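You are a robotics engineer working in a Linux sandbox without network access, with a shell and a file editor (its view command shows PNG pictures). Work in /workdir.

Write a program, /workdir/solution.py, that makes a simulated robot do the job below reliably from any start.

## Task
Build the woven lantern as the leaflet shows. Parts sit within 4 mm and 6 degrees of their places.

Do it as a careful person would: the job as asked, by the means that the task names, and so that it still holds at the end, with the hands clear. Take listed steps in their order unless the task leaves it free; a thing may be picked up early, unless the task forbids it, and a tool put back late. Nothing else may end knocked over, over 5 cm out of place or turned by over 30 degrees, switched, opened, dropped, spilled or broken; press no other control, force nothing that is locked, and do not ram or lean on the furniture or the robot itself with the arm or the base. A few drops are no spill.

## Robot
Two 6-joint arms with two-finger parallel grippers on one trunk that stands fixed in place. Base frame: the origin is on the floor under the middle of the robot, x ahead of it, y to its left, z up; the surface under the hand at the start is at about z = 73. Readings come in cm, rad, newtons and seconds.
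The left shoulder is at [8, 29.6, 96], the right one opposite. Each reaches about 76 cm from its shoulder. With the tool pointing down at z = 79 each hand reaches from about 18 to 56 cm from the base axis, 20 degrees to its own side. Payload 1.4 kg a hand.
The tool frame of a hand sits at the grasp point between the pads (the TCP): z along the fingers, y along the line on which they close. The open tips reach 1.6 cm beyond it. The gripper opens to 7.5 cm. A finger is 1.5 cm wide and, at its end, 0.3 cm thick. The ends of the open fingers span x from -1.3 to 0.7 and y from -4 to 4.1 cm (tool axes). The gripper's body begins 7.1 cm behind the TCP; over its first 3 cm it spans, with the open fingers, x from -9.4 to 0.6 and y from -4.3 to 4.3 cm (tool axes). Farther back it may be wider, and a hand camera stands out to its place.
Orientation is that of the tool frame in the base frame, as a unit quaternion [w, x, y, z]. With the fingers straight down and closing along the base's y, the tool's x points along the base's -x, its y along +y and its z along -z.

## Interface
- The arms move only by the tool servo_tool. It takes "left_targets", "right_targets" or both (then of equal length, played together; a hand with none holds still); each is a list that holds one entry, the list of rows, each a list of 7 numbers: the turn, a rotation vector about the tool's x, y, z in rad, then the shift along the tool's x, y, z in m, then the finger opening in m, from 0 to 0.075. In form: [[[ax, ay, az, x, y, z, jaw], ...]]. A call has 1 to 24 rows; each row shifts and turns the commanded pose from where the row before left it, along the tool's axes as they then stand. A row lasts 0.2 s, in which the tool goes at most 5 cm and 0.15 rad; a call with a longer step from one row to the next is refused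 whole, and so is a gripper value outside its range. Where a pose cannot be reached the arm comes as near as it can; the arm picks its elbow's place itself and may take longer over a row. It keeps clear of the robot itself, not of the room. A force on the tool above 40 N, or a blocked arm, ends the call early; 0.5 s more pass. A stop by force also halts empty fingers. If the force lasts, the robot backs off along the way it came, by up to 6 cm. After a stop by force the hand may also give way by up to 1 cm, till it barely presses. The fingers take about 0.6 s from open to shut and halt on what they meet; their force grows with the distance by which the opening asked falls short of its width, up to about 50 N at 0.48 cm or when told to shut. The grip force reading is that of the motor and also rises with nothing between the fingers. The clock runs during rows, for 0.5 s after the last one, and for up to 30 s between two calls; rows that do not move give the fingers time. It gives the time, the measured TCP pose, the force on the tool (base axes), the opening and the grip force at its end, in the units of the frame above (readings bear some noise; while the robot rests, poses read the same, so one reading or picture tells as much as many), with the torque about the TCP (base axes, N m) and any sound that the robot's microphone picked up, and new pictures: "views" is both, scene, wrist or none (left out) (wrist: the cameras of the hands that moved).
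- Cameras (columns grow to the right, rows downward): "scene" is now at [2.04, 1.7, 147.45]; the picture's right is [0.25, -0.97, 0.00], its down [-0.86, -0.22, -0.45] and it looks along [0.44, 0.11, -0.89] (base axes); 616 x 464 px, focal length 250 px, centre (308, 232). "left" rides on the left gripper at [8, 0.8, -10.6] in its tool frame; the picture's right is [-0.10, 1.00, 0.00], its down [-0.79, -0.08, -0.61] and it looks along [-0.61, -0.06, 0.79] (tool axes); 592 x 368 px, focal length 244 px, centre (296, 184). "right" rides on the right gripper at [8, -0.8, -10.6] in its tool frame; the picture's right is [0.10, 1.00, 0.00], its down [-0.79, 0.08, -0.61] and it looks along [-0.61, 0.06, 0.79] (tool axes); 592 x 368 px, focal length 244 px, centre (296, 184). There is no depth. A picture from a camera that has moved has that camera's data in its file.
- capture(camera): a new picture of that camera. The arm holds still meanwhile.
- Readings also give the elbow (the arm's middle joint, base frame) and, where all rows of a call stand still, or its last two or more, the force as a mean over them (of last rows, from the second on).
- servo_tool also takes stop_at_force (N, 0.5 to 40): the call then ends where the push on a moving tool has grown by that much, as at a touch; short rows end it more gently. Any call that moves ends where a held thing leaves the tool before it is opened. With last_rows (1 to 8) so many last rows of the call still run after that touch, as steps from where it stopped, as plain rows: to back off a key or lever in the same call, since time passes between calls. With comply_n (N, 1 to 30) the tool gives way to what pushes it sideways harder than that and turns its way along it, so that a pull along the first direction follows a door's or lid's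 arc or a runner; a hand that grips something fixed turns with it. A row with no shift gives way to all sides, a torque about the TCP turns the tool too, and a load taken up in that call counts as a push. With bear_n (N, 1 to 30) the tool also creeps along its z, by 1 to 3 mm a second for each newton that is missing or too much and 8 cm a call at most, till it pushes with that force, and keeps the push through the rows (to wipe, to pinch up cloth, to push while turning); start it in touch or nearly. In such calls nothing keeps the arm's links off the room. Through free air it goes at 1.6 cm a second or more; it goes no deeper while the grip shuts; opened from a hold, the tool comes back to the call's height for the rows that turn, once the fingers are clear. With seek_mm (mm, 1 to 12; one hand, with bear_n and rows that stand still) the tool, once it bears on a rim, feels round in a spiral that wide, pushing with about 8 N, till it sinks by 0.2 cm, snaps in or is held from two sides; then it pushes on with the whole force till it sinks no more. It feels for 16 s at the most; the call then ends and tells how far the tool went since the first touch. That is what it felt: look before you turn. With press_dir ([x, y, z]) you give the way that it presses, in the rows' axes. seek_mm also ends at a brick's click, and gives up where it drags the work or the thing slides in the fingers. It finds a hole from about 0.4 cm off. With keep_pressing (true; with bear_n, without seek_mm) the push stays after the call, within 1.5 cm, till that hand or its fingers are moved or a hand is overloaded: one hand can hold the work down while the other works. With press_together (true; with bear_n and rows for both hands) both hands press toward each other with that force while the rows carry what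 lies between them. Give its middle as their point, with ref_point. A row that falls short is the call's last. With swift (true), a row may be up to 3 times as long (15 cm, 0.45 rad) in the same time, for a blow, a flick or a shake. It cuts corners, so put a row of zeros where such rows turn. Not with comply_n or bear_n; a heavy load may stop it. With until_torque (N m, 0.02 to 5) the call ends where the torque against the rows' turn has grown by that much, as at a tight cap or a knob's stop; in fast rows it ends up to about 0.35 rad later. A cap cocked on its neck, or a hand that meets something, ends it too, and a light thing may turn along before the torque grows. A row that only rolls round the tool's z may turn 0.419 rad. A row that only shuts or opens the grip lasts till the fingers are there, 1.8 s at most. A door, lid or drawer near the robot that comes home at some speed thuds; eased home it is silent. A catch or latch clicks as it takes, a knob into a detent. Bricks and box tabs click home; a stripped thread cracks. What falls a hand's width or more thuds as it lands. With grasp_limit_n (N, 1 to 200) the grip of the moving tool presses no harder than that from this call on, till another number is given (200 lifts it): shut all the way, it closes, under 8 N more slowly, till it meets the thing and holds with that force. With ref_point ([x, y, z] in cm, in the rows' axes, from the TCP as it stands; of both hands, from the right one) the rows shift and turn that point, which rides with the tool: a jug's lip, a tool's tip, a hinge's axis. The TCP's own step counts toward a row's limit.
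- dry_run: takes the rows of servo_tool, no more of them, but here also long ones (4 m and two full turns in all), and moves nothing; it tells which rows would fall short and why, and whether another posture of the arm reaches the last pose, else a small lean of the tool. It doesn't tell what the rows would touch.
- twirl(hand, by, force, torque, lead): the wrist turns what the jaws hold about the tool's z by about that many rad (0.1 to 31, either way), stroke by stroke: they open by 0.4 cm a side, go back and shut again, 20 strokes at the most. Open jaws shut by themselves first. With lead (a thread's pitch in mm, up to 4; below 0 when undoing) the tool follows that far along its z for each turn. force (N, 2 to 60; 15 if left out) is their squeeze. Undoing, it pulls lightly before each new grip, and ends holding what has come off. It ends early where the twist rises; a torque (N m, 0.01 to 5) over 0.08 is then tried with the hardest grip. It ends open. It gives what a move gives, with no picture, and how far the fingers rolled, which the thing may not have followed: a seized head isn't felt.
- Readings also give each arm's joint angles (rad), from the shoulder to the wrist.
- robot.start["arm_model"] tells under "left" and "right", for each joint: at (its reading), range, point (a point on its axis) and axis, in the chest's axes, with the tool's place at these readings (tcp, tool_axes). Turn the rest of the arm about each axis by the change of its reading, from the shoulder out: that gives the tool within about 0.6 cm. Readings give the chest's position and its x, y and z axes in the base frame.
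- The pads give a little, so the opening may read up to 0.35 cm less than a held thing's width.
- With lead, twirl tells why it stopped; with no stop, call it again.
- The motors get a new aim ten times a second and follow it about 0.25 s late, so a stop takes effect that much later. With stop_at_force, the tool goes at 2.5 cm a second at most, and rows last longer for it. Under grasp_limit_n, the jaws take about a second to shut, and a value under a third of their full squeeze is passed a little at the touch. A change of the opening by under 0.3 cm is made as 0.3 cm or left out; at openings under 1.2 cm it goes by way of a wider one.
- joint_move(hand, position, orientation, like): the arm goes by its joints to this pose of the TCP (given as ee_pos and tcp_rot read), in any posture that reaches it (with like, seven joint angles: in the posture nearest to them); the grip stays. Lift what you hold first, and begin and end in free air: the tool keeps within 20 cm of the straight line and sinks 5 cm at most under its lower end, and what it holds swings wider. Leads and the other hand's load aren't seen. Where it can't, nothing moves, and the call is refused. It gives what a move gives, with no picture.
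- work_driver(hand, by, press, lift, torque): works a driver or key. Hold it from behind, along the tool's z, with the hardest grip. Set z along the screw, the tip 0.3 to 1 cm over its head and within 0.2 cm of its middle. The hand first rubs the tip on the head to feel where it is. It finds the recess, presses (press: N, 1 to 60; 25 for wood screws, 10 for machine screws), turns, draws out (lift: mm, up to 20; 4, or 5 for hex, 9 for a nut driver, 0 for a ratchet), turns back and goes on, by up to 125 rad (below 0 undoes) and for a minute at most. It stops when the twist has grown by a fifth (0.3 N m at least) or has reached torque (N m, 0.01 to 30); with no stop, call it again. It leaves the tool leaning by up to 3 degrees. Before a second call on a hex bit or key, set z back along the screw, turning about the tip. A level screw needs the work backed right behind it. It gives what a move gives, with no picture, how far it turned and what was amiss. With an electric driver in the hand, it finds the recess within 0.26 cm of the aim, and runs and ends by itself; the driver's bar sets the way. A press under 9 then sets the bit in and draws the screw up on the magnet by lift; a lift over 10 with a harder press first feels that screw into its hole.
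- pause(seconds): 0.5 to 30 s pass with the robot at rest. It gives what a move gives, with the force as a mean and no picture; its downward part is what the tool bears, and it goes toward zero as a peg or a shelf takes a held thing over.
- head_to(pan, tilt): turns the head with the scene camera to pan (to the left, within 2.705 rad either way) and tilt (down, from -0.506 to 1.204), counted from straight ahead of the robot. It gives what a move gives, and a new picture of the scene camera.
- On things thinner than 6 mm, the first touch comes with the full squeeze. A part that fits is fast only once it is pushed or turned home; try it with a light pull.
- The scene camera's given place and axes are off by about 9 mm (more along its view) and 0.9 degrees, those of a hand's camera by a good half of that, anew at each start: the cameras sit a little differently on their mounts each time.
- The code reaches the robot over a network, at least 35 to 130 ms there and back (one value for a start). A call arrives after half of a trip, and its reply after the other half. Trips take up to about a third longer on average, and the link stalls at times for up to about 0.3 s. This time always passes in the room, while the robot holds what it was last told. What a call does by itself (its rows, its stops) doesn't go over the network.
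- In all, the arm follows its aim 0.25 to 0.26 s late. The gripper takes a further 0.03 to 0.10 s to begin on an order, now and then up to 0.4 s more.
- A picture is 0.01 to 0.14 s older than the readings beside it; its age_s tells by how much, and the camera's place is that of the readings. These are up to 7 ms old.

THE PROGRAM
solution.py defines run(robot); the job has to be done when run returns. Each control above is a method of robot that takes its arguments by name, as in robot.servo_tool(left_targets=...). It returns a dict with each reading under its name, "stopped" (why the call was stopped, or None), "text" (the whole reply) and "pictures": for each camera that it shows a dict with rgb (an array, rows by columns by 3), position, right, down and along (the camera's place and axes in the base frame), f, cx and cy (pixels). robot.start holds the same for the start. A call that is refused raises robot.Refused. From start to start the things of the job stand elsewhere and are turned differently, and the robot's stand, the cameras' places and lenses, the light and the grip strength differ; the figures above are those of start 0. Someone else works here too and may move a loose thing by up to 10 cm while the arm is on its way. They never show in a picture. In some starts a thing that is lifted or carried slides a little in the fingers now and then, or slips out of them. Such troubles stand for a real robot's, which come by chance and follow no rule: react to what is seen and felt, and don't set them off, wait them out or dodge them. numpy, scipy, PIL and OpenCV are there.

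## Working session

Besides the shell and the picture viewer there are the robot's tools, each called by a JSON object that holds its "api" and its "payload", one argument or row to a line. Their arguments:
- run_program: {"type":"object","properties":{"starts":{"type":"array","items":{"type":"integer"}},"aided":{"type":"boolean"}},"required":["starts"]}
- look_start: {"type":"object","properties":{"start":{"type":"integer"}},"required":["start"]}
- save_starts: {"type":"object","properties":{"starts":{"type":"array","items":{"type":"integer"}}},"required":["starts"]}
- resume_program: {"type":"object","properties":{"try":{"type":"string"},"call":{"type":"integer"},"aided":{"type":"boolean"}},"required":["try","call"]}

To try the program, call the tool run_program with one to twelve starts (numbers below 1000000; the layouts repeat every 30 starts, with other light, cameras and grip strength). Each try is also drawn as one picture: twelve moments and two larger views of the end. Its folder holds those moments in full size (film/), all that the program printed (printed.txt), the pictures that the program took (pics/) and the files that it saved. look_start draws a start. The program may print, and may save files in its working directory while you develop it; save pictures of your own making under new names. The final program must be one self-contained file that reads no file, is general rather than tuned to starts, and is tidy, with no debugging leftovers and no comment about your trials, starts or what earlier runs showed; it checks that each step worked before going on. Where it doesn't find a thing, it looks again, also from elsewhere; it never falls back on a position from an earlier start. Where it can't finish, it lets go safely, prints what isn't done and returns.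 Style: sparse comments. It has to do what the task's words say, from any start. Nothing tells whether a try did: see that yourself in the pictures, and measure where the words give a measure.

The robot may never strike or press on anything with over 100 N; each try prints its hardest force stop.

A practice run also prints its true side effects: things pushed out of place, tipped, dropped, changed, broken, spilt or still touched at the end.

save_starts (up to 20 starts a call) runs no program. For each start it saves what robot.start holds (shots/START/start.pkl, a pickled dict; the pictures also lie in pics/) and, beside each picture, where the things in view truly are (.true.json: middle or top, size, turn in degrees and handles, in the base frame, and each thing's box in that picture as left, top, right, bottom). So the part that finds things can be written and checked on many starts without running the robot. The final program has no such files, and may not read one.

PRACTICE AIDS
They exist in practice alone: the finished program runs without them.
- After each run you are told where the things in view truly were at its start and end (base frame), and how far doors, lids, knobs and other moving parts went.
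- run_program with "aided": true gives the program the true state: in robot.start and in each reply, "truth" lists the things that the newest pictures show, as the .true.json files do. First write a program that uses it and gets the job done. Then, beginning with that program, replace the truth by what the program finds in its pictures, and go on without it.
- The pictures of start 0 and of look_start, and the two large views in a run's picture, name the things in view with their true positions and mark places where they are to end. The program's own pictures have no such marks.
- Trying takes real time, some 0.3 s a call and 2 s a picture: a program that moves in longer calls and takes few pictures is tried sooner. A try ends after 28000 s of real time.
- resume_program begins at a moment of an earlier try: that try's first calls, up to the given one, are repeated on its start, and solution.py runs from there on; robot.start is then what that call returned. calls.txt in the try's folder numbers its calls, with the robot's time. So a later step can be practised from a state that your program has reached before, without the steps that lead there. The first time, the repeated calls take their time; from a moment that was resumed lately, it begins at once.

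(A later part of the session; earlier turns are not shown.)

```bash
cd /workdir; grep -v '   in\|   top' runs/023_start0/out.txt | cut -c1-130 | head -30; echo; grep -v '   in\|   top' runs/023_start8/out.txt | cut -c1-130 | grep -v 'survey\|sight' | head -90
```

```text
0 STEP get_bearings
4 sight left 0 [-0.    0.01  0.39 -1.23 -0.52  0.18] 1.0
5 sight left 0 [-0.1  -0.09  0.78  0.06  0.49  0.02] 0.9151785714285714
6 sight left 0 [ 0.01  0.01  0.77 -0.4  -0.07  0.02] 0.9955357142857143
7 sight left 0 [ 0.    0.    0.78 -0.08 -0.11 -0.08] 0.9508928571428571
8 sight left 1 [-0.01 -0.01  0.01 -1.15  0.11  0.45] 0.7985074626865671
9 sight left 1 [-0.01 -0.   -0.   -0.1  -0.08  0.06] 0.8416666666666667
9 zero [-0.09 -0.45 -0.14 -0.39  0.43 -0.98] [-0.08 -0.21 -0.17] 0.6087561132931627
9 bearings [28.87 27.92 75.  ] [43.28  1.79 76.45] [-1.13 -0.48  0.  ] ['crown', 'narrow openwork band', 'wide openwork band', 'st
9 STEP add_candle
10 locate left candle [-0.75 -0.12 -0.23] 0.9905810819864274
11 pick left candle [ 0.08  0.01 -0.04] 0.95 -54.67366084421629 39.99999999999999
14 held candle 3.67 [ 0.    0.    0.   -0.08 -0.08  0.19] 0.81
15 held candle 3.67 [-0.    0.01  0.   -0.04  0.03  0.01] 0.8
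15 ring [-0.   -0.    0.   -0.   -0.02  0.06] 0.85
29 candle [ 0.01  0.06 -0.15  0.8  -1.43 -0.52] 0.28
29 TROUBLE add_candle the candle does not stand in the ring
34 survey {'crown': array([30.8,  5.2]), 'wide openwork band': array([41.2, 50.4]), 'narrow openwork band': array([59.2, 64. ]), '
35 foot [0.   0.   0.   0.08 0.01 0.  ] 0.9330357142857143
37 survey {'crown': array([30.8,  5.2]), 'wide openwork band': array([41.2, 50.4]), 'narrow openwork band': array([59.2, 64. ]), '
38 survey {'crown': array([30.4,  5.2]), 'narrow openwork band': array([59.2, 63.6]), 'wide openwork band': array([41.2, 50. ]), '
39 survey {'crown': array([30.8,  5.6]), 'wide openwork band': array([41.2, 50.4]), 'striped band': array([ 30.4, -22.4]), 'narrow
40 survey {}
41 survey {}
42 survey {}
44 survey {}
45 survey {'candle': array([58.8,  8.8])}
47 locate left candle [3.86 0.04 0.04] 0.2788535701036453
48 locate left candle [3.62 0.37 0.09] 0.33639294373989104
48 TROUBLE add_candle the candle is not where it was seen

0 STEP get_bearings
9 zero [-0.58  0.09  0.19  1.77 -0.55  3.25] [ 0.99 -0.35 -0.05] 0.9193614435194355
9 bearings [35.32 21.57 75.  ] [43.17 -3.87 76.45] [0.12 1.17 0.  ] ['crown', 'wide openwork band', 'narrow openwork band', 'black
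9 STEP add_candle
10 locate left candle [-0.77 -0.16  0.01] 1.0
11 pick left candle [-0.15 -0.    0.03] 0.63 5.895518236727619 -38.0
15 held candle 3.67 [ 0.   -0.05  0.    0.14  0.14 -0.18] 1.0
16 held candle 3.67 [ 0.05 -0.04  0.    0.19  0.22  0.15] 1.0
17 held candle 3.67 [ 0.   -0.01  0.    0.03  0.01  0.01] 1.0
17 ring [ 0.02  0.   -0.   -0.36  0.16 -0.16] 0.92
28 held candle 3.67 [-0.   -0.   -0.    0.02 -0.   -0.01] 1.0
28 ring [ 0.02  0.   -0.   -0.57 -0.   -0.13] 0.96
38 held candle 3.67 [ 0.01  0.01  0.   -0.03  0.02 -0.06] 1.0
38 ring [ 0.02  0.   -0.   -0.58 -0.03 -0.16] 0.9
49 held candle 3.67 [-0.01 -0.    0.    0.01 -0.02  0.03] 1.0
49 ring [ 0.02  0.   -0.   -0.73 -0.11 -0.16] 0.92
59 held candle 3.67 [-0.   -0.    0.    0.02 -0.    0.02] 1.0
59 ring [ 0.02  0.    0.   -0.74 -0.09 -0.13] 0.92
69 held candle 3.67 [ 0.   -0.01  0.    0.02  0.01 -0.01] 1.0
69 ring [ 0.02  0.    0.   -0.74 -0.1  -0.12] 0.93
79 held candle 3.67 [ 0.    0.01 -0.   -0.05  0.02 -0.02] 1.0
79 TROUBLE add_candle the candle does not go into the ring
81 set down left candle [48. 23. 73.]
82 held candle 3.67 [-0.   -0.01 -0.    0.06 -0.    0.05] 1.0
89 foot [ 0.    0.    0.01 -0.22 -0.12 -0.04] 0.9419642857142857
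90 locate left candle [ 1.05  0.47 -0.16] 0.5964661869009515
91 pick left candle [ 0.03 -0.01 -0.1 ] 0.46 -10.640175407815114 19.999999999999996
94 held candle 3.65 [ 0.    0.03 -0.   -0.07  0.12 -0.1 ] 0.75
95 held candle 3.65 [ 0.    0.02 -0.   -0.05  0.01  0.01] 0.62
95 ring [-0.    0.   -0.   -0.16 -0.18  0.01] 0.96
107 candle [-0.04 -0.15  0.02  0.54 -0.33 -0.03] 0.78
107 STEP add_rib
108 rack left 3 [-0.16  0.26 18.09] 1.7769737383179915
113 over 0 6.93 [-0.02 -0.3  -0.  ] 1.0 [ 4.7   0.03 18.05] [-0.14 -0.01  0.61] 0.91
  # 126 servo_tool None ['heard: thud']
127 stands 0 [-0.62 -1.07 -0.1 ] 0.5707383428541176
127 TROUBLE add_rib a rib does not stand in its hole
132 foot [ 0.    0.   -0.    0.06 -0.02  0.  ] 0.8660714285714286
133 rack left 2 [ 0.    0.43 18.09] 1.9280195262989182
138 over 0 6.91 [-0.1  -0.11 -0.  ] 1.0 [ 4.53  0.02 17.88] [-0.25 -0.    0.42] 0.99
  # 153 servo_tool None ['heard: thud']
153 stands 0 [-0.56 -1.23 -0.09] 0.5347010264906609
153 TROUBLE add_rib a rib does not stand in its hole
159 foot [-0.    0.    0.    0.01 -0.06  0.02] 0.8526785714285714
160 rack left 7 [-0.02  0.39 18.1 ] 1.9126526456339281
165 over 0 6.93 [-0.08 -0.05 -0.  ] 1.0 [ 4.6   0.   18.19] [-0.19 -0.    0.74] 1.0
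  # 178 servo_tool None ['heard: thud']
179 stands 0 [-0.71 -1.25 -0.13] 0.5337663095605337
179 TROUBLE add_rib a rib does not stand in its hole
185 foot [0.   0.   0.   0.07 0.11 0.02] 0.8705357142857143
186 rack left 1 [-0.06  0.25 18.1 ] 1.7829488688945856
191 over 0 6.96 [-0.14 -0.32 -0.  ] 1.0 [ 4.9   0.05 16.55] [-0.46 -0.   -0.74] 0.99
208 stands 0 [ 0.27 -1.01  0.09] 1.7478669892256327
208 STEP add_rib
209 rack left 6 [-0.08  0.38 18.09] 1.7299455732909639
214 over 1 0.83 [-0.06  0.11 -0.  ] 1.0 [ 4.81  0.06 16.72] [-0.54  0.01 -0.57] 0.97
229 stands 1 [-0.04 -0.14 -0.01] 1.9743152375181325
229 STEP add_rib
230 rack left 0 [-0.13  0.13 18.1 ] 1.9255862638046806
234 over 7 0.83 [-0.08 -0.2  -0.  ] 1.0 [ 4.87  0.06 16.59] [-0.48 -0.01 -0.7 ] 1.0
251 stands 7 [ 0.16  0.09 -0.01] 1.9999515451493903
251 STEP add_rib
252 rack left 5 [-0.04  0.19 18.1 ] 1.9904805147715865
260 over 2 0.74 [-0.1   0.05 -0.  ] 1.0 [ 4.49  0.05 16.45] [-0.73  0.02 -0.89] 0.85
276 stands 2 [ 0.22 -0.13 -0.02] 1.9720184384296389
276 STEP add_rib
281 zero [-0.02  0.07  0.26  4.21  1.86 -4.52] [ 1.83 -0.43 -0.35] 0.7557303528845503
282 rack right 4 [-0.12 -0.27 18.09] 1.9819685373376483
289 offer right [-0.05  1.1  -0.15] [-0.    0.    0.01] 1.5583500475861067
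295 over 6 0.74 [-0.28 -0.36 -0.  ] 1.0 [ 4.73  0.03 17.23] [-0.34 -0.01 -0.14] 0.88
311 stands 6 [ 0.06  0.23 -0.04] 1.526451251878872
311 STEP add_rib
311 TROUBLE add_rib no rib is in reach
317 foot [ 0.    0.    0.   -0.05 -0.01  0.03] 0.7767857142857143
317 TROUBLE add_rib no rib is in reach
323 foot [ 0.    0.    0.   -0.01  0.01  0.01] 0.7366071428571429
323 TROUBLE add_rib no rib is in reach
329 foot [-0.    0.   -0.    0.03 -0.04  0.02] 0.7633928571428571
329 TROUBLE add_rib no rib is in reach
335 foot [-0.    0.   -0.   -0.04 -0.    0.01] 0.7678571428571429
335 TROUBLE add_rib no rib is in reach
341 foot [ 0.    0.    0.   -0.05  0.04 -0.06] 0.7633928571428571
341 TROUBLE add_rib no rib is in reach
```

```bash
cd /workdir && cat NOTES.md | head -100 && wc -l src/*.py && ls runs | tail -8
```

```text
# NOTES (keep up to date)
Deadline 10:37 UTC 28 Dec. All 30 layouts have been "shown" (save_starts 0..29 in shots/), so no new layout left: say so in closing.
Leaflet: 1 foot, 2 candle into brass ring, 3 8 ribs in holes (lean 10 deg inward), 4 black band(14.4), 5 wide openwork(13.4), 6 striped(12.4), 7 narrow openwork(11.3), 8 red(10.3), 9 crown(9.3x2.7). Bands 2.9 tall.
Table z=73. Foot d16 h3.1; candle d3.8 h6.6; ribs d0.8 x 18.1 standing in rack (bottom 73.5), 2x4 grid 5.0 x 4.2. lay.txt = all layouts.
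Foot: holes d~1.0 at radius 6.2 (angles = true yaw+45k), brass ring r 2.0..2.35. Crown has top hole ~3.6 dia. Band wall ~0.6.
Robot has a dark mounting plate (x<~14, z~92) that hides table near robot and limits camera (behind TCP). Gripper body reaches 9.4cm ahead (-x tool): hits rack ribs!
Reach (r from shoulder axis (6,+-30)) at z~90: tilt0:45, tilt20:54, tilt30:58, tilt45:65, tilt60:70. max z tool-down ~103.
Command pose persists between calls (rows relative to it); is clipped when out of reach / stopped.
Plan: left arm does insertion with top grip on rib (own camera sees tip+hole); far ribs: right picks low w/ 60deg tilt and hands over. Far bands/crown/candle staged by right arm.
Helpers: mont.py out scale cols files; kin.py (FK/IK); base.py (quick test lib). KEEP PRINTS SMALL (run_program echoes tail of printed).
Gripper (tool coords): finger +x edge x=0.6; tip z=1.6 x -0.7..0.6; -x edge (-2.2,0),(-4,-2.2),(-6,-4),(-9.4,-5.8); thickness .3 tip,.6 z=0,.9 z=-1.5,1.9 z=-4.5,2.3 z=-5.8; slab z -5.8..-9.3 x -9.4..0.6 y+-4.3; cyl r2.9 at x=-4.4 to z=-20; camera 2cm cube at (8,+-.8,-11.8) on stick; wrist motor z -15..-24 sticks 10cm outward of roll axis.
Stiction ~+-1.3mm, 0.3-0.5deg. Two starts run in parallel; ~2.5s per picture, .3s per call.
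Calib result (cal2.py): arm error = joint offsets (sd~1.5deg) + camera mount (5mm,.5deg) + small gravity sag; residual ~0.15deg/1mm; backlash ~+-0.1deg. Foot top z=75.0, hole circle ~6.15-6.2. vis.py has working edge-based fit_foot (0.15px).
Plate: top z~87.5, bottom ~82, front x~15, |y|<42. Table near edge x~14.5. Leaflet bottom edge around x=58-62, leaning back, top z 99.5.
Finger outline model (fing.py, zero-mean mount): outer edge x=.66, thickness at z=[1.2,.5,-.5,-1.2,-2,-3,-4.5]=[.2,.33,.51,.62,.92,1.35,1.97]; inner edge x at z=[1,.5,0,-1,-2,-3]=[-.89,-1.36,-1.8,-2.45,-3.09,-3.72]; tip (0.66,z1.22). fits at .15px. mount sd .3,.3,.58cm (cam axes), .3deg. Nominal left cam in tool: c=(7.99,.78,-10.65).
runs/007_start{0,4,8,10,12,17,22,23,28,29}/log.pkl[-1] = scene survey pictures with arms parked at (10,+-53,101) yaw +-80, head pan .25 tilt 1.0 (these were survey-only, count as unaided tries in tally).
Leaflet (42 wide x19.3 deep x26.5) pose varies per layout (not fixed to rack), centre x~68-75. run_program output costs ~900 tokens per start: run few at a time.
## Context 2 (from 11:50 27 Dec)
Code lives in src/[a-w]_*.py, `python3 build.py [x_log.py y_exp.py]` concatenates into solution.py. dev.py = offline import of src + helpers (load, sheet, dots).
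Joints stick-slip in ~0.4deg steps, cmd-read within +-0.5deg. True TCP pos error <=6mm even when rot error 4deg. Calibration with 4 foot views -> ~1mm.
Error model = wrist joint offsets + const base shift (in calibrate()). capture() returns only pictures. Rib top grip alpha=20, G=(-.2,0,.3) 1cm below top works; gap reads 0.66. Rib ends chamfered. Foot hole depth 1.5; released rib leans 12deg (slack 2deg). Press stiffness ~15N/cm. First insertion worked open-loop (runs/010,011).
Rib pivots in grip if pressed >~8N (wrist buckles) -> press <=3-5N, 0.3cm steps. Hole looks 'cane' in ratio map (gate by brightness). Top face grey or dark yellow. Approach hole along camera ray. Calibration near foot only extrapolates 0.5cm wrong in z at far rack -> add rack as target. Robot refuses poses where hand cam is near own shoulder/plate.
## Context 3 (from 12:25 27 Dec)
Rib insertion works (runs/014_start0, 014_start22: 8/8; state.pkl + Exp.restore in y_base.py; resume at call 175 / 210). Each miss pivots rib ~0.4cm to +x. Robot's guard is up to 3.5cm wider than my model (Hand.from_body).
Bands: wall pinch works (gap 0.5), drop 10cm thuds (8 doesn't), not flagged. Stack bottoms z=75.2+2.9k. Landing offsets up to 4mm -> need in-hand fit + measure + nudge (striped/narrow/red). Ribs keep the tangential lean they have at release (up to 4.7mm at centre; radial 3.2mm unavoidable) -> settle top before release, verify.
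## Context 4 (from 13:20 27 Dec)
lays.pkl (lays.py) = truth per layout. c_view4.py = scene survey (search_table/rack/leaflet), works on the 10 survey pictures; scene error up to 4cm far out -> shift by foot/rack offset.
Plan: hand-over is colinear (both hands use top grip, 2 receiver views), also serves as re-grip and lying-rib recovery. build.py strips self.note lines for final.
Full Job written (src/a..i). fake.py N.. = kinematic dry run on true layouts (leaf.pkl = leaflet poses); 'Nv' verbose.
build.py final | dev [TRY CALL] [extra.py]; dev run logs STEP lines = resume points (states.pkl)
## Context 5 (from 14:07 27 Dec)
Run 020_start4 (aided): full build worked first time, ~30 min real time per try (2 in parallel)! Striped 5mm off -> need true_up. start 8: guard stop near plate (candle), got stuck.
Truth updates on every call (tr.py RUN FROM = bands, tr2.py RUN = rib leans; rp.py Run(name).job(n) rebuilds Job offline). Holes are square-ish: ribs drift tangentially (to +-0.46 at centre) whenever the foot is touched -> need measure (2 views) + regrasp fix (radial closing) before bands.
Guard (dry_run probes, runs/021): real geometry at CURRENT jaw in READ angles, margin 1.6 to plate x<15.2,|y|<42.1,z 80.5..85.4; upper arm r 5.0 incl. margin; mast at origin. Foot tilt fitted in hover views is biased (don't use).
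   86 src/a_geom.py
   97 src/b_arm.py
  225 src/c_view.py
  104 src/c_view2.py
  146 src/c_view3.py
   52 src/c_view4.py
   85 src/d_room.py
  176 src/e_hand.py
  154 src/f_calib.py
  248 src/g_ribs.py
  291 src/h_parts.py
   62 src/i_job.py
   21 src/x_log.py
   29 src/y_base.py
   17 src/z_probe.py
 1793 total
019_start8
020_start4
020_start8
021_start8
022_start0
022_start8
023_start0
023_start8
```

```bash
cd /workdir && cat src/a_geom.py src/b_arm.py src/c_view.py
```

```text
"""Builds the woven lantern. Lengths are in cm, poses are 4x4 matrices in the base frame."""
import itertools

import cv2
import numpy as np
from scipy import ndimage
from scipy.optimize import least_squares
from scipy.sparse.csgraph import dijkstra
from scipy.spatial.transform import Rotation

TABLE = 73.0
FOOT_R, FOOT_TOP, RING_TOP = 8.0, 75.0, 76.1
HOLE_CIRCLE, HOLE_R, HOLE_DEPTH = 6.15, 0.49, 1.5
LEAN = np.radians(10)
RIB_R, RIB_LEN = 0.4, 18.1
RACK_TOP, RACK_DEPTH = 76.45, 2.95
RACK_BLOCK, RACK_PLATE = np.array([4.34, 8.23, 0]), np.array([4.64, 9.52, 0])
RACK_HOLES = np.array([(x, y, 0) for x in (-2.5, 2.5) for y in (-6.3, -2.1, 2.1, 6.3)])
LEAFLET_UP = np.array([0.45, 0, 0.893])
X, Y, Z = np.eye(3)


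class Trouble(Exception):
    """A step did not work."""


def unit(v):
    return v / np.linalg.norm(v, axis=-1, keepdims=True)


def turn(v):
    return Rotation.from_rotvec(v).as_matrix()


def turn_of(R):
    return Rotation.from_matrix(R).as_rotvec()


def pose(p=(0, 0, 0), R=np.eye(3)):
    T = np.eye(4)
    T[:3, :3], T[:3, 3] = R, p
    return T


def inv(T):
    return pose(-T[:3, :3].T @ T[:3, 3], T[:3, :3].T)


def apply(T, P):
    return np.asarray(P) @ np.swapaxes(T[..., :3, :3], -1, -2) + (T[..., None, :3, 3] if T.ndim > 2 else T[:3, 3])


def nudged(T, v):
    """T turned about its own origin by v[:3] and shifted by v[3:], both along the outer axes."""
    return pose(T[:3, 3] + v[3:], turn(v[:3]) @ T[:3, :3])


def shifted(T, d):
    return pose(T[:3, 3] + d, T[:3, :3])


def offset(A, B):
    return np.r_[turn_of(B[:3, :3] @ A[:3, :3].T), B[:3, 3] - A[:3, 3]]


def level(angle):
    return np.stack([np.cos(angle), np.sin(angle), 0 * np.asarray(angle)], -1)


def around(n):
    return level(np.arange(n) * 2 * np.pi / n)


def heading(v):
    return np.arctan2(v[..., 1], v[..., 0])


def attitude(yaw, tilt):
    """Fingers down, then swung by tilt toward the direction yaw."""
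    return turn(yaw * Z) @ turn(-tilt * Y) @ np.diag([-1.0, 1, -1])


def line(a, b, step):
    return np.linspace(a, b, int(np.linalg.norm(np.subtract(b, a)) / step) + 2)


JOINTS = [0, 1, 3, 4, 5, 6]
LEVER = np.array([45, 45, 35, 25, 25, 12.0])
FINGER_Z = np.array([-5.8, -4.5, -3, -2, -1.2, -0.5, 0.5, 1.2, 1.6])
FINGER_THICK = np.array([2.3, 1.97, 1.35, 0.92, 0.62, 0.51, 0.33, 0.2, 0.2])
FINGER_BACK = np.array([-9.4, -6.9, -4.9, -3.8, -3.1, -2.6, -1.6, -0.9, -0.7])
FINGER_FRONT = 0.66


def hand_balls(gap):
    """Balls (x, y, z, radius) in the tool frame that fill the gripper."""
    balls = []
    for z in (1.35, 0.8, 0.2, -0.5, -1.3, -2.2, -3.2, -4.2, -5.2):
        thick = np.interp(z, FINGER_Z, FINGER_THICK)
        r = max(thick / 2, 0.17)
        for x in line(FINGER_FRONT - r, np.interp(z, FINGER_Z, FINGER_BACK) + r, max(0.7, 2 * r)):
            balls += [(x, s * (gap / 2 + r), z, r) for s in (-1, 1)]
    wide = max(4.3, gap / 2 + 2.3) - 1
    balls += [(x, y, z, 1) for x in line(-8.4, -0.4, 2.1) for y in line(-wide, wide, 2.3) for z in (-6.8, -8.6)]
    balls += [(-4.4, 0, z, 3.1) for z in (-12, -15, -18)]
    balls += [(x, 0, z, 1.2) for x, z in ((0, -13), (2.5, -13), (5, -12.6))]
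    return np.array(balls + [(7.9, y, -12.3, 1.9) for y in (-0.6, 0.6)])


class Arm:
    """Kinematics of one arm. Its angles q are true ones: the readings plus the calibrated errors."""

    def __init__(self, start, side):
        model, chest = start["arm_model"][side], np.array(start["chest position"])
        self.at, self.range = np.array(model["at"])[JOINTS], np.array(model["range"])[JOINTS]
        self.point, self.axis = np.array(model["point"])[JOINTS] + chest, unit(np.array(model["axis"])[JOINTS])
        self.tool0 = pose(model["tcp"] + chest, turn(turn_of(np.array(model["tool_axes"]).T)))
        self.cross = np.cross(np.eye(3), self.axis[:, None])
        self.zero, self.sag, self.shift = np.zeros(6), np.zeros(6), np.zeros(3)

    def links(self, q):
        a = (np.asarray(q) - self.at)[..., None, None]
        L = np.zeros(a.shape[:-2] + (4, 4))
        R = np.eye(3) + np.sin(a) * self.cross + (1 - np.cos(a)) * (self.cross @ self.cross)
        L[..., :3, :3], L[..., :3, 3], L[..., 3, 3] = R, self.point - np.einsum("...ij,...j", R, self.point), 1
        L[..., 0, :3, 3] += self.shift
        for i in range(1, 6):
            L[..., i, :, :] = L[..., i - 1, :, :] @ L[..., i, :, :]
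        return L

    def fk(self, q):
        return self.links(q)[..., 5, :, :] @ self.tool0

    def skeleton(self, q):
        L = self.links(q)
        R = L[..., :3, :3]
        points = np.einsum("...ij,...j", R, self.point) + L[..., :3, 3]
        return L[..., 5, :, :] @ self.tool0, points, np.einsum("...ij,...j", R, self.axis)

    def weight(self, q):
        """Gravity's torque on each joint in N m."""
        T, P, A = self.skeleton(q)
        masses = (P[2], 1.2, 2), (P[3], 1.0, 3), (P[4], 0.5, 4), (apply(T, [-4.4, 0, -11]), 0.9, 6)
        return sum(0.098 * m * np.sum(np.cross(Z, c - P) * A, 1) * (np.arange(6) < n) for c, m, n in masses)

    def true_angles(self, read):
        return read + self.zero + self.sag * self.weight(read)

    def read_angles(self, q):
        return q - self.zero - self.sag * self.weight(q - self.zero)

    def bearing(self, p):
        return heading(np.asarray(p)[:2] - self.point[0, :2])

    def ik(self, goal, q=None, spare=0.06):
        """Angles that give the pose and keep `spare` from the joints' ends, or None."""
        if q is None:
            q = np.array([self.axis[0, 2] * self.bearing(goal[:3, 3]), 0.4, 1.5, 0.9, np.pi / 2, 0])
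        low, high = (self.range + self.zero[:, None] + [spare, -spare]).T
        low[2] += 3 * spare
        for _ in range(40):
            T, P, A = self.skeleton(q)
            e = offset(T, goal) * [20, 20, 20, 1, 1, 1]
            if np.abs(e).max() < 0.005:
                return q
            J = np.r_[20 * A.T, np.cross(A, T[:3, 3] - P).T]
            dq = np.linalg.solve(J.T @ J + 0.3 * np.eye(6), J.T @ e)
            q, before = np.clip(q + dq * min(1, 0.5 / np.abs(dq).max()), low, high), q
            if np.abs(q - before).max() < 1e-5:
                break
        return None

    def balls(self, q, tool_balls):
        """Centres and radii of balls that fill the forearm, the wrist and what rides on the tool."""
        T, P, A = self.skeleton(q)
        elbow, wrist, bend = P[..., 2, :], P[..., 3, :], P[..., 4, :]
        out = A[..., 4, :]
        limb = [(elbow + u * (wrist - elbow), 4.8 - 1.3 * u) for u in np.linspace(0, 1, 6)]
        limb += [(bend, 3.6), (bend + 3 * out, 3.6), ((bend + wrist) / 2, 3.6), (bend - 4 * out, 3.2)]
        centres = np.stack([c for c, _ in limb], -2)
        return np.concatenate([centres, apply(T, tool_balls[:, :3])], -2), np.r_[[r for _, r in limb], tool_balls[:, 3]]


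def table_colour(picture):
    rgb = picture["rgb"].astype(float)
    greenness = rgb[..., 1] - rgb[..., ::2].max(2)
    return rgb[greenness >= 0.6 * np.percentile(greenness, 97)].mean(0) + 1


class View:
    """A picture together with the pose of the camera that took it. What lies behind the hidden balls is unknown."""

    def __init__(self, picture, T=None, table=None, hidden=()):
        self.rgb = picture["rgb"].astype(np.float32)
        self.f, self.centre = picture["f"], np.array([picture["cx"], picture["cy"]]) - 0.5
        axes = np.stack([picture["right"], picture["down"], picture["along"]], 1)
        self.T = pose(picture["position"], turn(turn_of(axes))) if T is None else T
        table = table_colour(picture) if table is None else table
        mask = np.zeros(self.rgb.shape[:2], np.uint8)
        for ball in hidden:
            depth = (ball[:3] - self.eye) @ self.T[:3, 2]
            if depth > 2 * ball[3]:
                cv2.circle(mask, self.pixel(ball[:3]).round().astype(int).tolist(), int(self.f * ball[3] / depth) + 4, 1, -1)
        self.rgb[mask > 0] = np.nan
        self.red = self.rgb[..., 0]
        self.green = self.rgb[..., 1] - self.red
        self.cane = self.rgb[..., 1] - 1.08 * table[1] / table[2] * self.rgb[..., 2]
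        self.tint = np.log((self.rgb + 5) / (table + 5))
        warm, dark = (self.tint[..., 0] - self.tint[..., 1] - 0.04) / 0.1, (-self.tint[..., 1] - 0.4) / 0.25
        self.thing = np.clip(np.maximum(warm, dark), 0, 1)

    @property
    def eye(self):
        return self.T[:3, 3]

    def pixel(self, P):
        p = (P - self.eye) @ self.T[:3, :3]
        return self.centre + self.f * p[..., :2] / np.maximum(p[..., 2:], 1e-3)

    def ray(self, u):
        u = (np.asarray(u) - self.centre) / self.f
        return unit(np.concatenate([u, np.ones(u.shape[:-1] + (1,))], -1) @ self.T[:3, :3].T)

    def on_level(self, u, z):
        ray = self.ray(u)
        return self.eye + ray * (z - self.eye[2]) / ray[..., 2:]

    def look(self, image, P):
        return sample(image, self.pixel(P))


def sample(image, u):
    return ndimage.map_coordinates(image, [u[..., 1], u[..., 0]], order=1, cval=np.nan)


def find_edges(image, u, normal, reach):
    """How far along each normal the image rises most steeply, and by how much."""
    steps = np.arange(-reach - 1, reach + 1.01, 0.25)
    profile = sample(image, u[:, None] + steps[:, None] * normal[:, None])
    rise = np.nan_to_num(profile[:, 6:] - profile[:, :-6])
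    best, near = rise.argmax(1), np.arange(-6, 7)
    height = rise.max(1)
    window = np.take_along_axis(rise, np.clip(best[:, None] + near, 0, rise.shape[1] - 1), 1)
    weight = np.maximum(window - height[:, None] / 2, 0)
    return steps[best + 3] + 0.25 * (weight @ near) / (weight.sum(1) + 1e-9), height


def fit_outline(views, T, outline, reaches, spread, pivot=np.zeros(3)):
    """Moves a model from pose T until its outline lies on the pictures' edges.

    outline(view, eye, reach) yields (image, least rise, points, tangents, directions of the rise) in the
    model's frame; spread is how far it may turn about its pivot and shift. Returns the pose, its information
    matrix and the share of outline points that found their edge.
    """
    T = T @ pose(pivot)
    first, prior = T, np.diag(1 / np.square(spread))

    def edges(view, reach):
        for image, least, P, along, rising in outline(view, apply(inv(T), view.eye) + pivot, reach):
            P = P - pivot
            u = view.pixel(apply(T, P))
            normal = unit(view.pixel(apply(T, P + 0.01 * along)) - u + 1e-12)[:, ::-1] * [1, -1]
            normal *= np.sign(np.sum(normal * (view.pixel(apply(T, P + 0.01 * rising)) - u), 1))[:, None]
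            shift, rise = find_edges(image, u, normal, reach)
            yield np.c_[P, u + shift[:, None] * normal, normal, rise > least][np.isfinite(sample(image, u))]

    def misses(view, found):
        P, edge, normal, _ = np.split(found[found[:, 7] > 0], [3, 5, 7], 1)
        world = apply(T, P)
        u, depth = view.pixel(world), (world - view.eye) @ view.T[:3, 2]
        slope = np.c_[view.f * normal, -np.sum(normal * (u - view.centre), 1)] / depth[:, None] @ view.T[:3, :3].T
        return np.c_[np.cross(world - T[:3, 3], slope), slope, np.sum((edge - u) * normal, 1)]

    for reach in reaches:
        found = [np.vstack([np.zeros((0, 8)), *edges(view, reach)]) for view in views]
        for _ in range(4):
            rows = np.vstack(list(map(misses, views, found)))
            J, miss = rows[:, :6], rows[:, 6]
            weight = 4 / (1 + (miss / (0.25 * reach)) ** 2)
            information = J.T @ (J * weight[:, None])
            T = nudged(T, np.linalg.solve(information + prior, J.T @ (weight * miss) - prior @ offset(first, T)))
    return T @ pose(-pivot), information, np.sum(np.abs(miss) < max(1, reach / 2)) / max(sum(map(len, found)), 20)


def rim(centre, radius, n):
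    """Points, tangents and outward directions of a level circle."""
    out = around(n)
    return centre + radius * out, np.cross(Z, out), out


def fit_fingers(view, gap):
    """The tool's pose, and its information matrix, from the outline of the open fingers.

    The view's pose is that of the camera in the tool frame, as it is read.
    """
    image, curves = np.log(view.rgb.max(2) + 10), []
    for s in (-1, 1):
        z = np.linspace(1, -4.2, 24)
        curves.append((np.c_[FINGER_FRONT + 0 * z, s * (gap / 2 + np.interp(z, FINGER_Z, FINGER_THICK)), z], s * Y))
        z = np.linspace(1, -2.8, 16)
        x = np.interp(z, [-3, -2, -1, 0, 0.5, 1], [-3.72, -3.09, -2.45, -1.8, -1.36, -0.89])
        curves.append((np.c_[x, s * gap / 2 + 0 * z, z], -s * Y))
        curves.append((np.array([[FINGER_FRONT, s * (gap / 2 + y), 1.22] for y in (0.1, 0.15, 0.2)]), X + Z))
    P = np.vstack([c for c, _ in curves])
    along = np.vstack([np.gradient(c, axis=0) for c, _ in curves])
    out = np.vstack([unit(d) + 0 * c for c, d in curves])
    grid = np.mgrid[-1.2:1.21:0.15, -1.2:1.21:0.15, -1.8:1.81:0.3].reshape(3, -1).T @ view.T[:3, :3].T
    soft, moved = cv2.GaussianBlur(image, (0, 0), 1.5), P + grid[:, None]
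    contrast = view.look(soft, moved + 0.17 * out) - view.look(soft, moved - 0.17 * out)
    guess = grid[np.nansum(np.clip(contrast, -0.6, 0.6), 1).argmax()]
    outline = lambda *_: [(image, 0.2, P, along, out)]
    return fit_outline([view], pose(guess), outline, (6, 4, 3, 2, 2), [0.007] * 3 + [0.6] * 3)


def foot_rim(view, eye, reach):
    P, along, out = rim(np.zeros(3), FOOT_R, 96)
    P[out @ eye > FOOT_R, 2] = TABLE - FOOT_TOP
    yield view.green, 15, P, along, out


def foot_outline(view, eye, reach):
    yield from foot_rim(view, eye, reach)
    for hole in HOLE_CIRCLE * around(8):
        yield (view.red, 25, *rim(hole, HOLE_R, 16))


def find_foot(view, near, reach=5):
    """The foot's pose (origin on its top, x toward a hole), the information matrix and the fit's quality."""
    grid = np.mgrid[-reach:reach:0.25, -reach:reach:0.25].reshape(2, -1).T
    spots = np.c_[grid + near[:2, 3], np.full(len(grid), FOOT_TOP)][:, None]
    brown = np.clip(-view.green / 20, -1, 1)
    contrast = view.look(brown, spots + 7.4 * around(48)) - view.look(brown, spots + 8.6 * around(48))
    T = pose(spots[np.nansum(contrast, 1).argmax(), 0])
    T = fit_outline([view], T, foot_rim, (9, 6), [0.03] * 3 + [2] * 3)[0]
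    yaws = np.radians(np.arange(0, 45, 1.0))
    holes = HOLE_CIRCLE * level(yaws[:, None] + np.arange(8) * np.pi / 4)
    darkness = np.nanmean(view.look(cv2.GaussianBlur(view.red, (0, 0), 2), apply(T, holes)), 1)
    T = T @ pose(R=turn(yaws[np.nan_to_num(darkness, nan=255).argmin()] * Z))
    return fit_outline([view], T, foot_outline, (4, 3, 2, 2), [0.1] * 3 + [2] * 3)


def rack_outline(view, eye, reach):
    for out in around(4):
        u = np.linspace(-0.92, 0.92, 24)[:, None]
        along, outward = np.cross(Z, out) + 0 * u, out + 0 * u
        top, plate = (out + u * along) * RACK_BLOCK, (out + u * along) * RACK_PLATE
        facing = out @ (eye - out * RACK_PLATE)
        if facing > 2:
            yield view.red, 20, top, along, -outward
            yield view.green, 15, plate + (TABLE - RACK_TOP) * Z, along, outward
        elif -facing > eye[2] * (out @ (out * (RACK_PLATE - RACK_BLOCK))) / 2.5:
            yield view.green, 15, top, along, outward
        elif facing < 0:
            yield view.green, 15, plate + (TABLE + 0.6 - RACK_TOP) * Z, along, outward


def find_rack(view, near, reach=5):
    """The rack's pose (origin in the middle of its top), the information matrix and the fit's quality."""
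    grid = np.mgrid[-reach:reach:0.25, -reach:reach:0.25, 0:1].reshape(3, -1).T[:, None]
    wood, scores, guesses = np.clip(-view.green / 20, -1, 1) + view.red / 128, [], []
    images, _, P, _, rising = zip(*rack_outline(view, apply(inv(near), view.eye), 0))
    inward = np.vstack([d if image is view.red else -d for image, d in zip(images, rising)])
    for yaw in np.linspace(-0.12, 0.12, 7):
        guesses.append(near @ pose(R=turn(yaw * Z)))
        inside, outside = (view.look(wood, grid + apply(guesses[-1], np.vstack(P) + d * inward)) for d in (0.4, -0.4))
        scores.append(np.nansum(inside - outside, 1))
    i, j = np.unravel_index(np.argmax(scores), np.shape(scores))
    T = fit_outline([view], shifted(guesses[i], grid[j, 0]), rack_outline, (7, 5), [0.03] * 3 + [2] * 3)[0]
    return fit_outline([view], T, rack_outline, (4, 3, 2, 2), [0.1] * 3 + [2] * 3)


def turned_like(T, other):
    """The foot's pose T, with its holes numbered as in the other pose."""
    eighths = np.round(offset(T, other)[2] / (np.pi / 4))
    return T @ pose(R=turn(eighths * np.pi / 4 * Z))


def whitener(information, jitter):
    covariance = np.linalg.inv(information + 1e-6 * np.eye(6)) + np.diag(np.square(jitter))
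    return np.linalg.cholesky(np.linalg.inv(covariance)).T


def calibrate(arm, mount, fingers, sightings, marks, doubt):
    """Fits the joints' errors and the camera's mount to sightings of marks that stand on the table.

    Returns the mount, the marks' poses and the misfit.
    """
    spread = np.r_[[0.012] * 3, [0.05] * 3, [0.002] * 4, [0.007] * 3, [0.5] * 3, [1.5] * 3, doubt * len(marks)]
    seen_tool, finger_weights = fingers[0], whitener(fingers[1], [0.002] * 3 + [0.02] * 3)
    usual = np.mean([s[1] for s in sightings], 0)

    def unpack(x):
        arm.zero, arm.sag, arm.shift = x[:6], np.r_[0, x[6:10], 0], x[16:19]
        return nudged(mount, x[10:16]), [nudged(T, np.r_[0, 0, d, 0]) for T, d in zip(marks, x[19:].reshape(-1, 3))]

    def misses(x):
        camera, poses = unpack(x)
        out = [x / spread, finger_weights @ offset(seen_tool, mount @ inv(camera))]
        out.append((offset(arm.fk(usual), arm.fk(arm.true_angles(usual)))[3:] + arm.shift) / 0.3)
        for mark, read, believed, seen, information in sightings:
            expected = believed @ inv(arm.fk(arm.true_angles(read)) @ camera) @ poses[mark]
            out.append(whitener(information, [0.003] * 3 + [0.1] * 3) @ offset(turned_like(seen, expected), expected))
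        return np.concatenate(out)

    fit = least_squares(misses, np.zeros(len(spread)), x_scale=spread, loss="soft_l1", f_scale=2, max_nfev=12)
    return (*unpack(fit.x), np.sqrt(np.mean(fit.fun[len(spread) + 9:] ** 2)))
```

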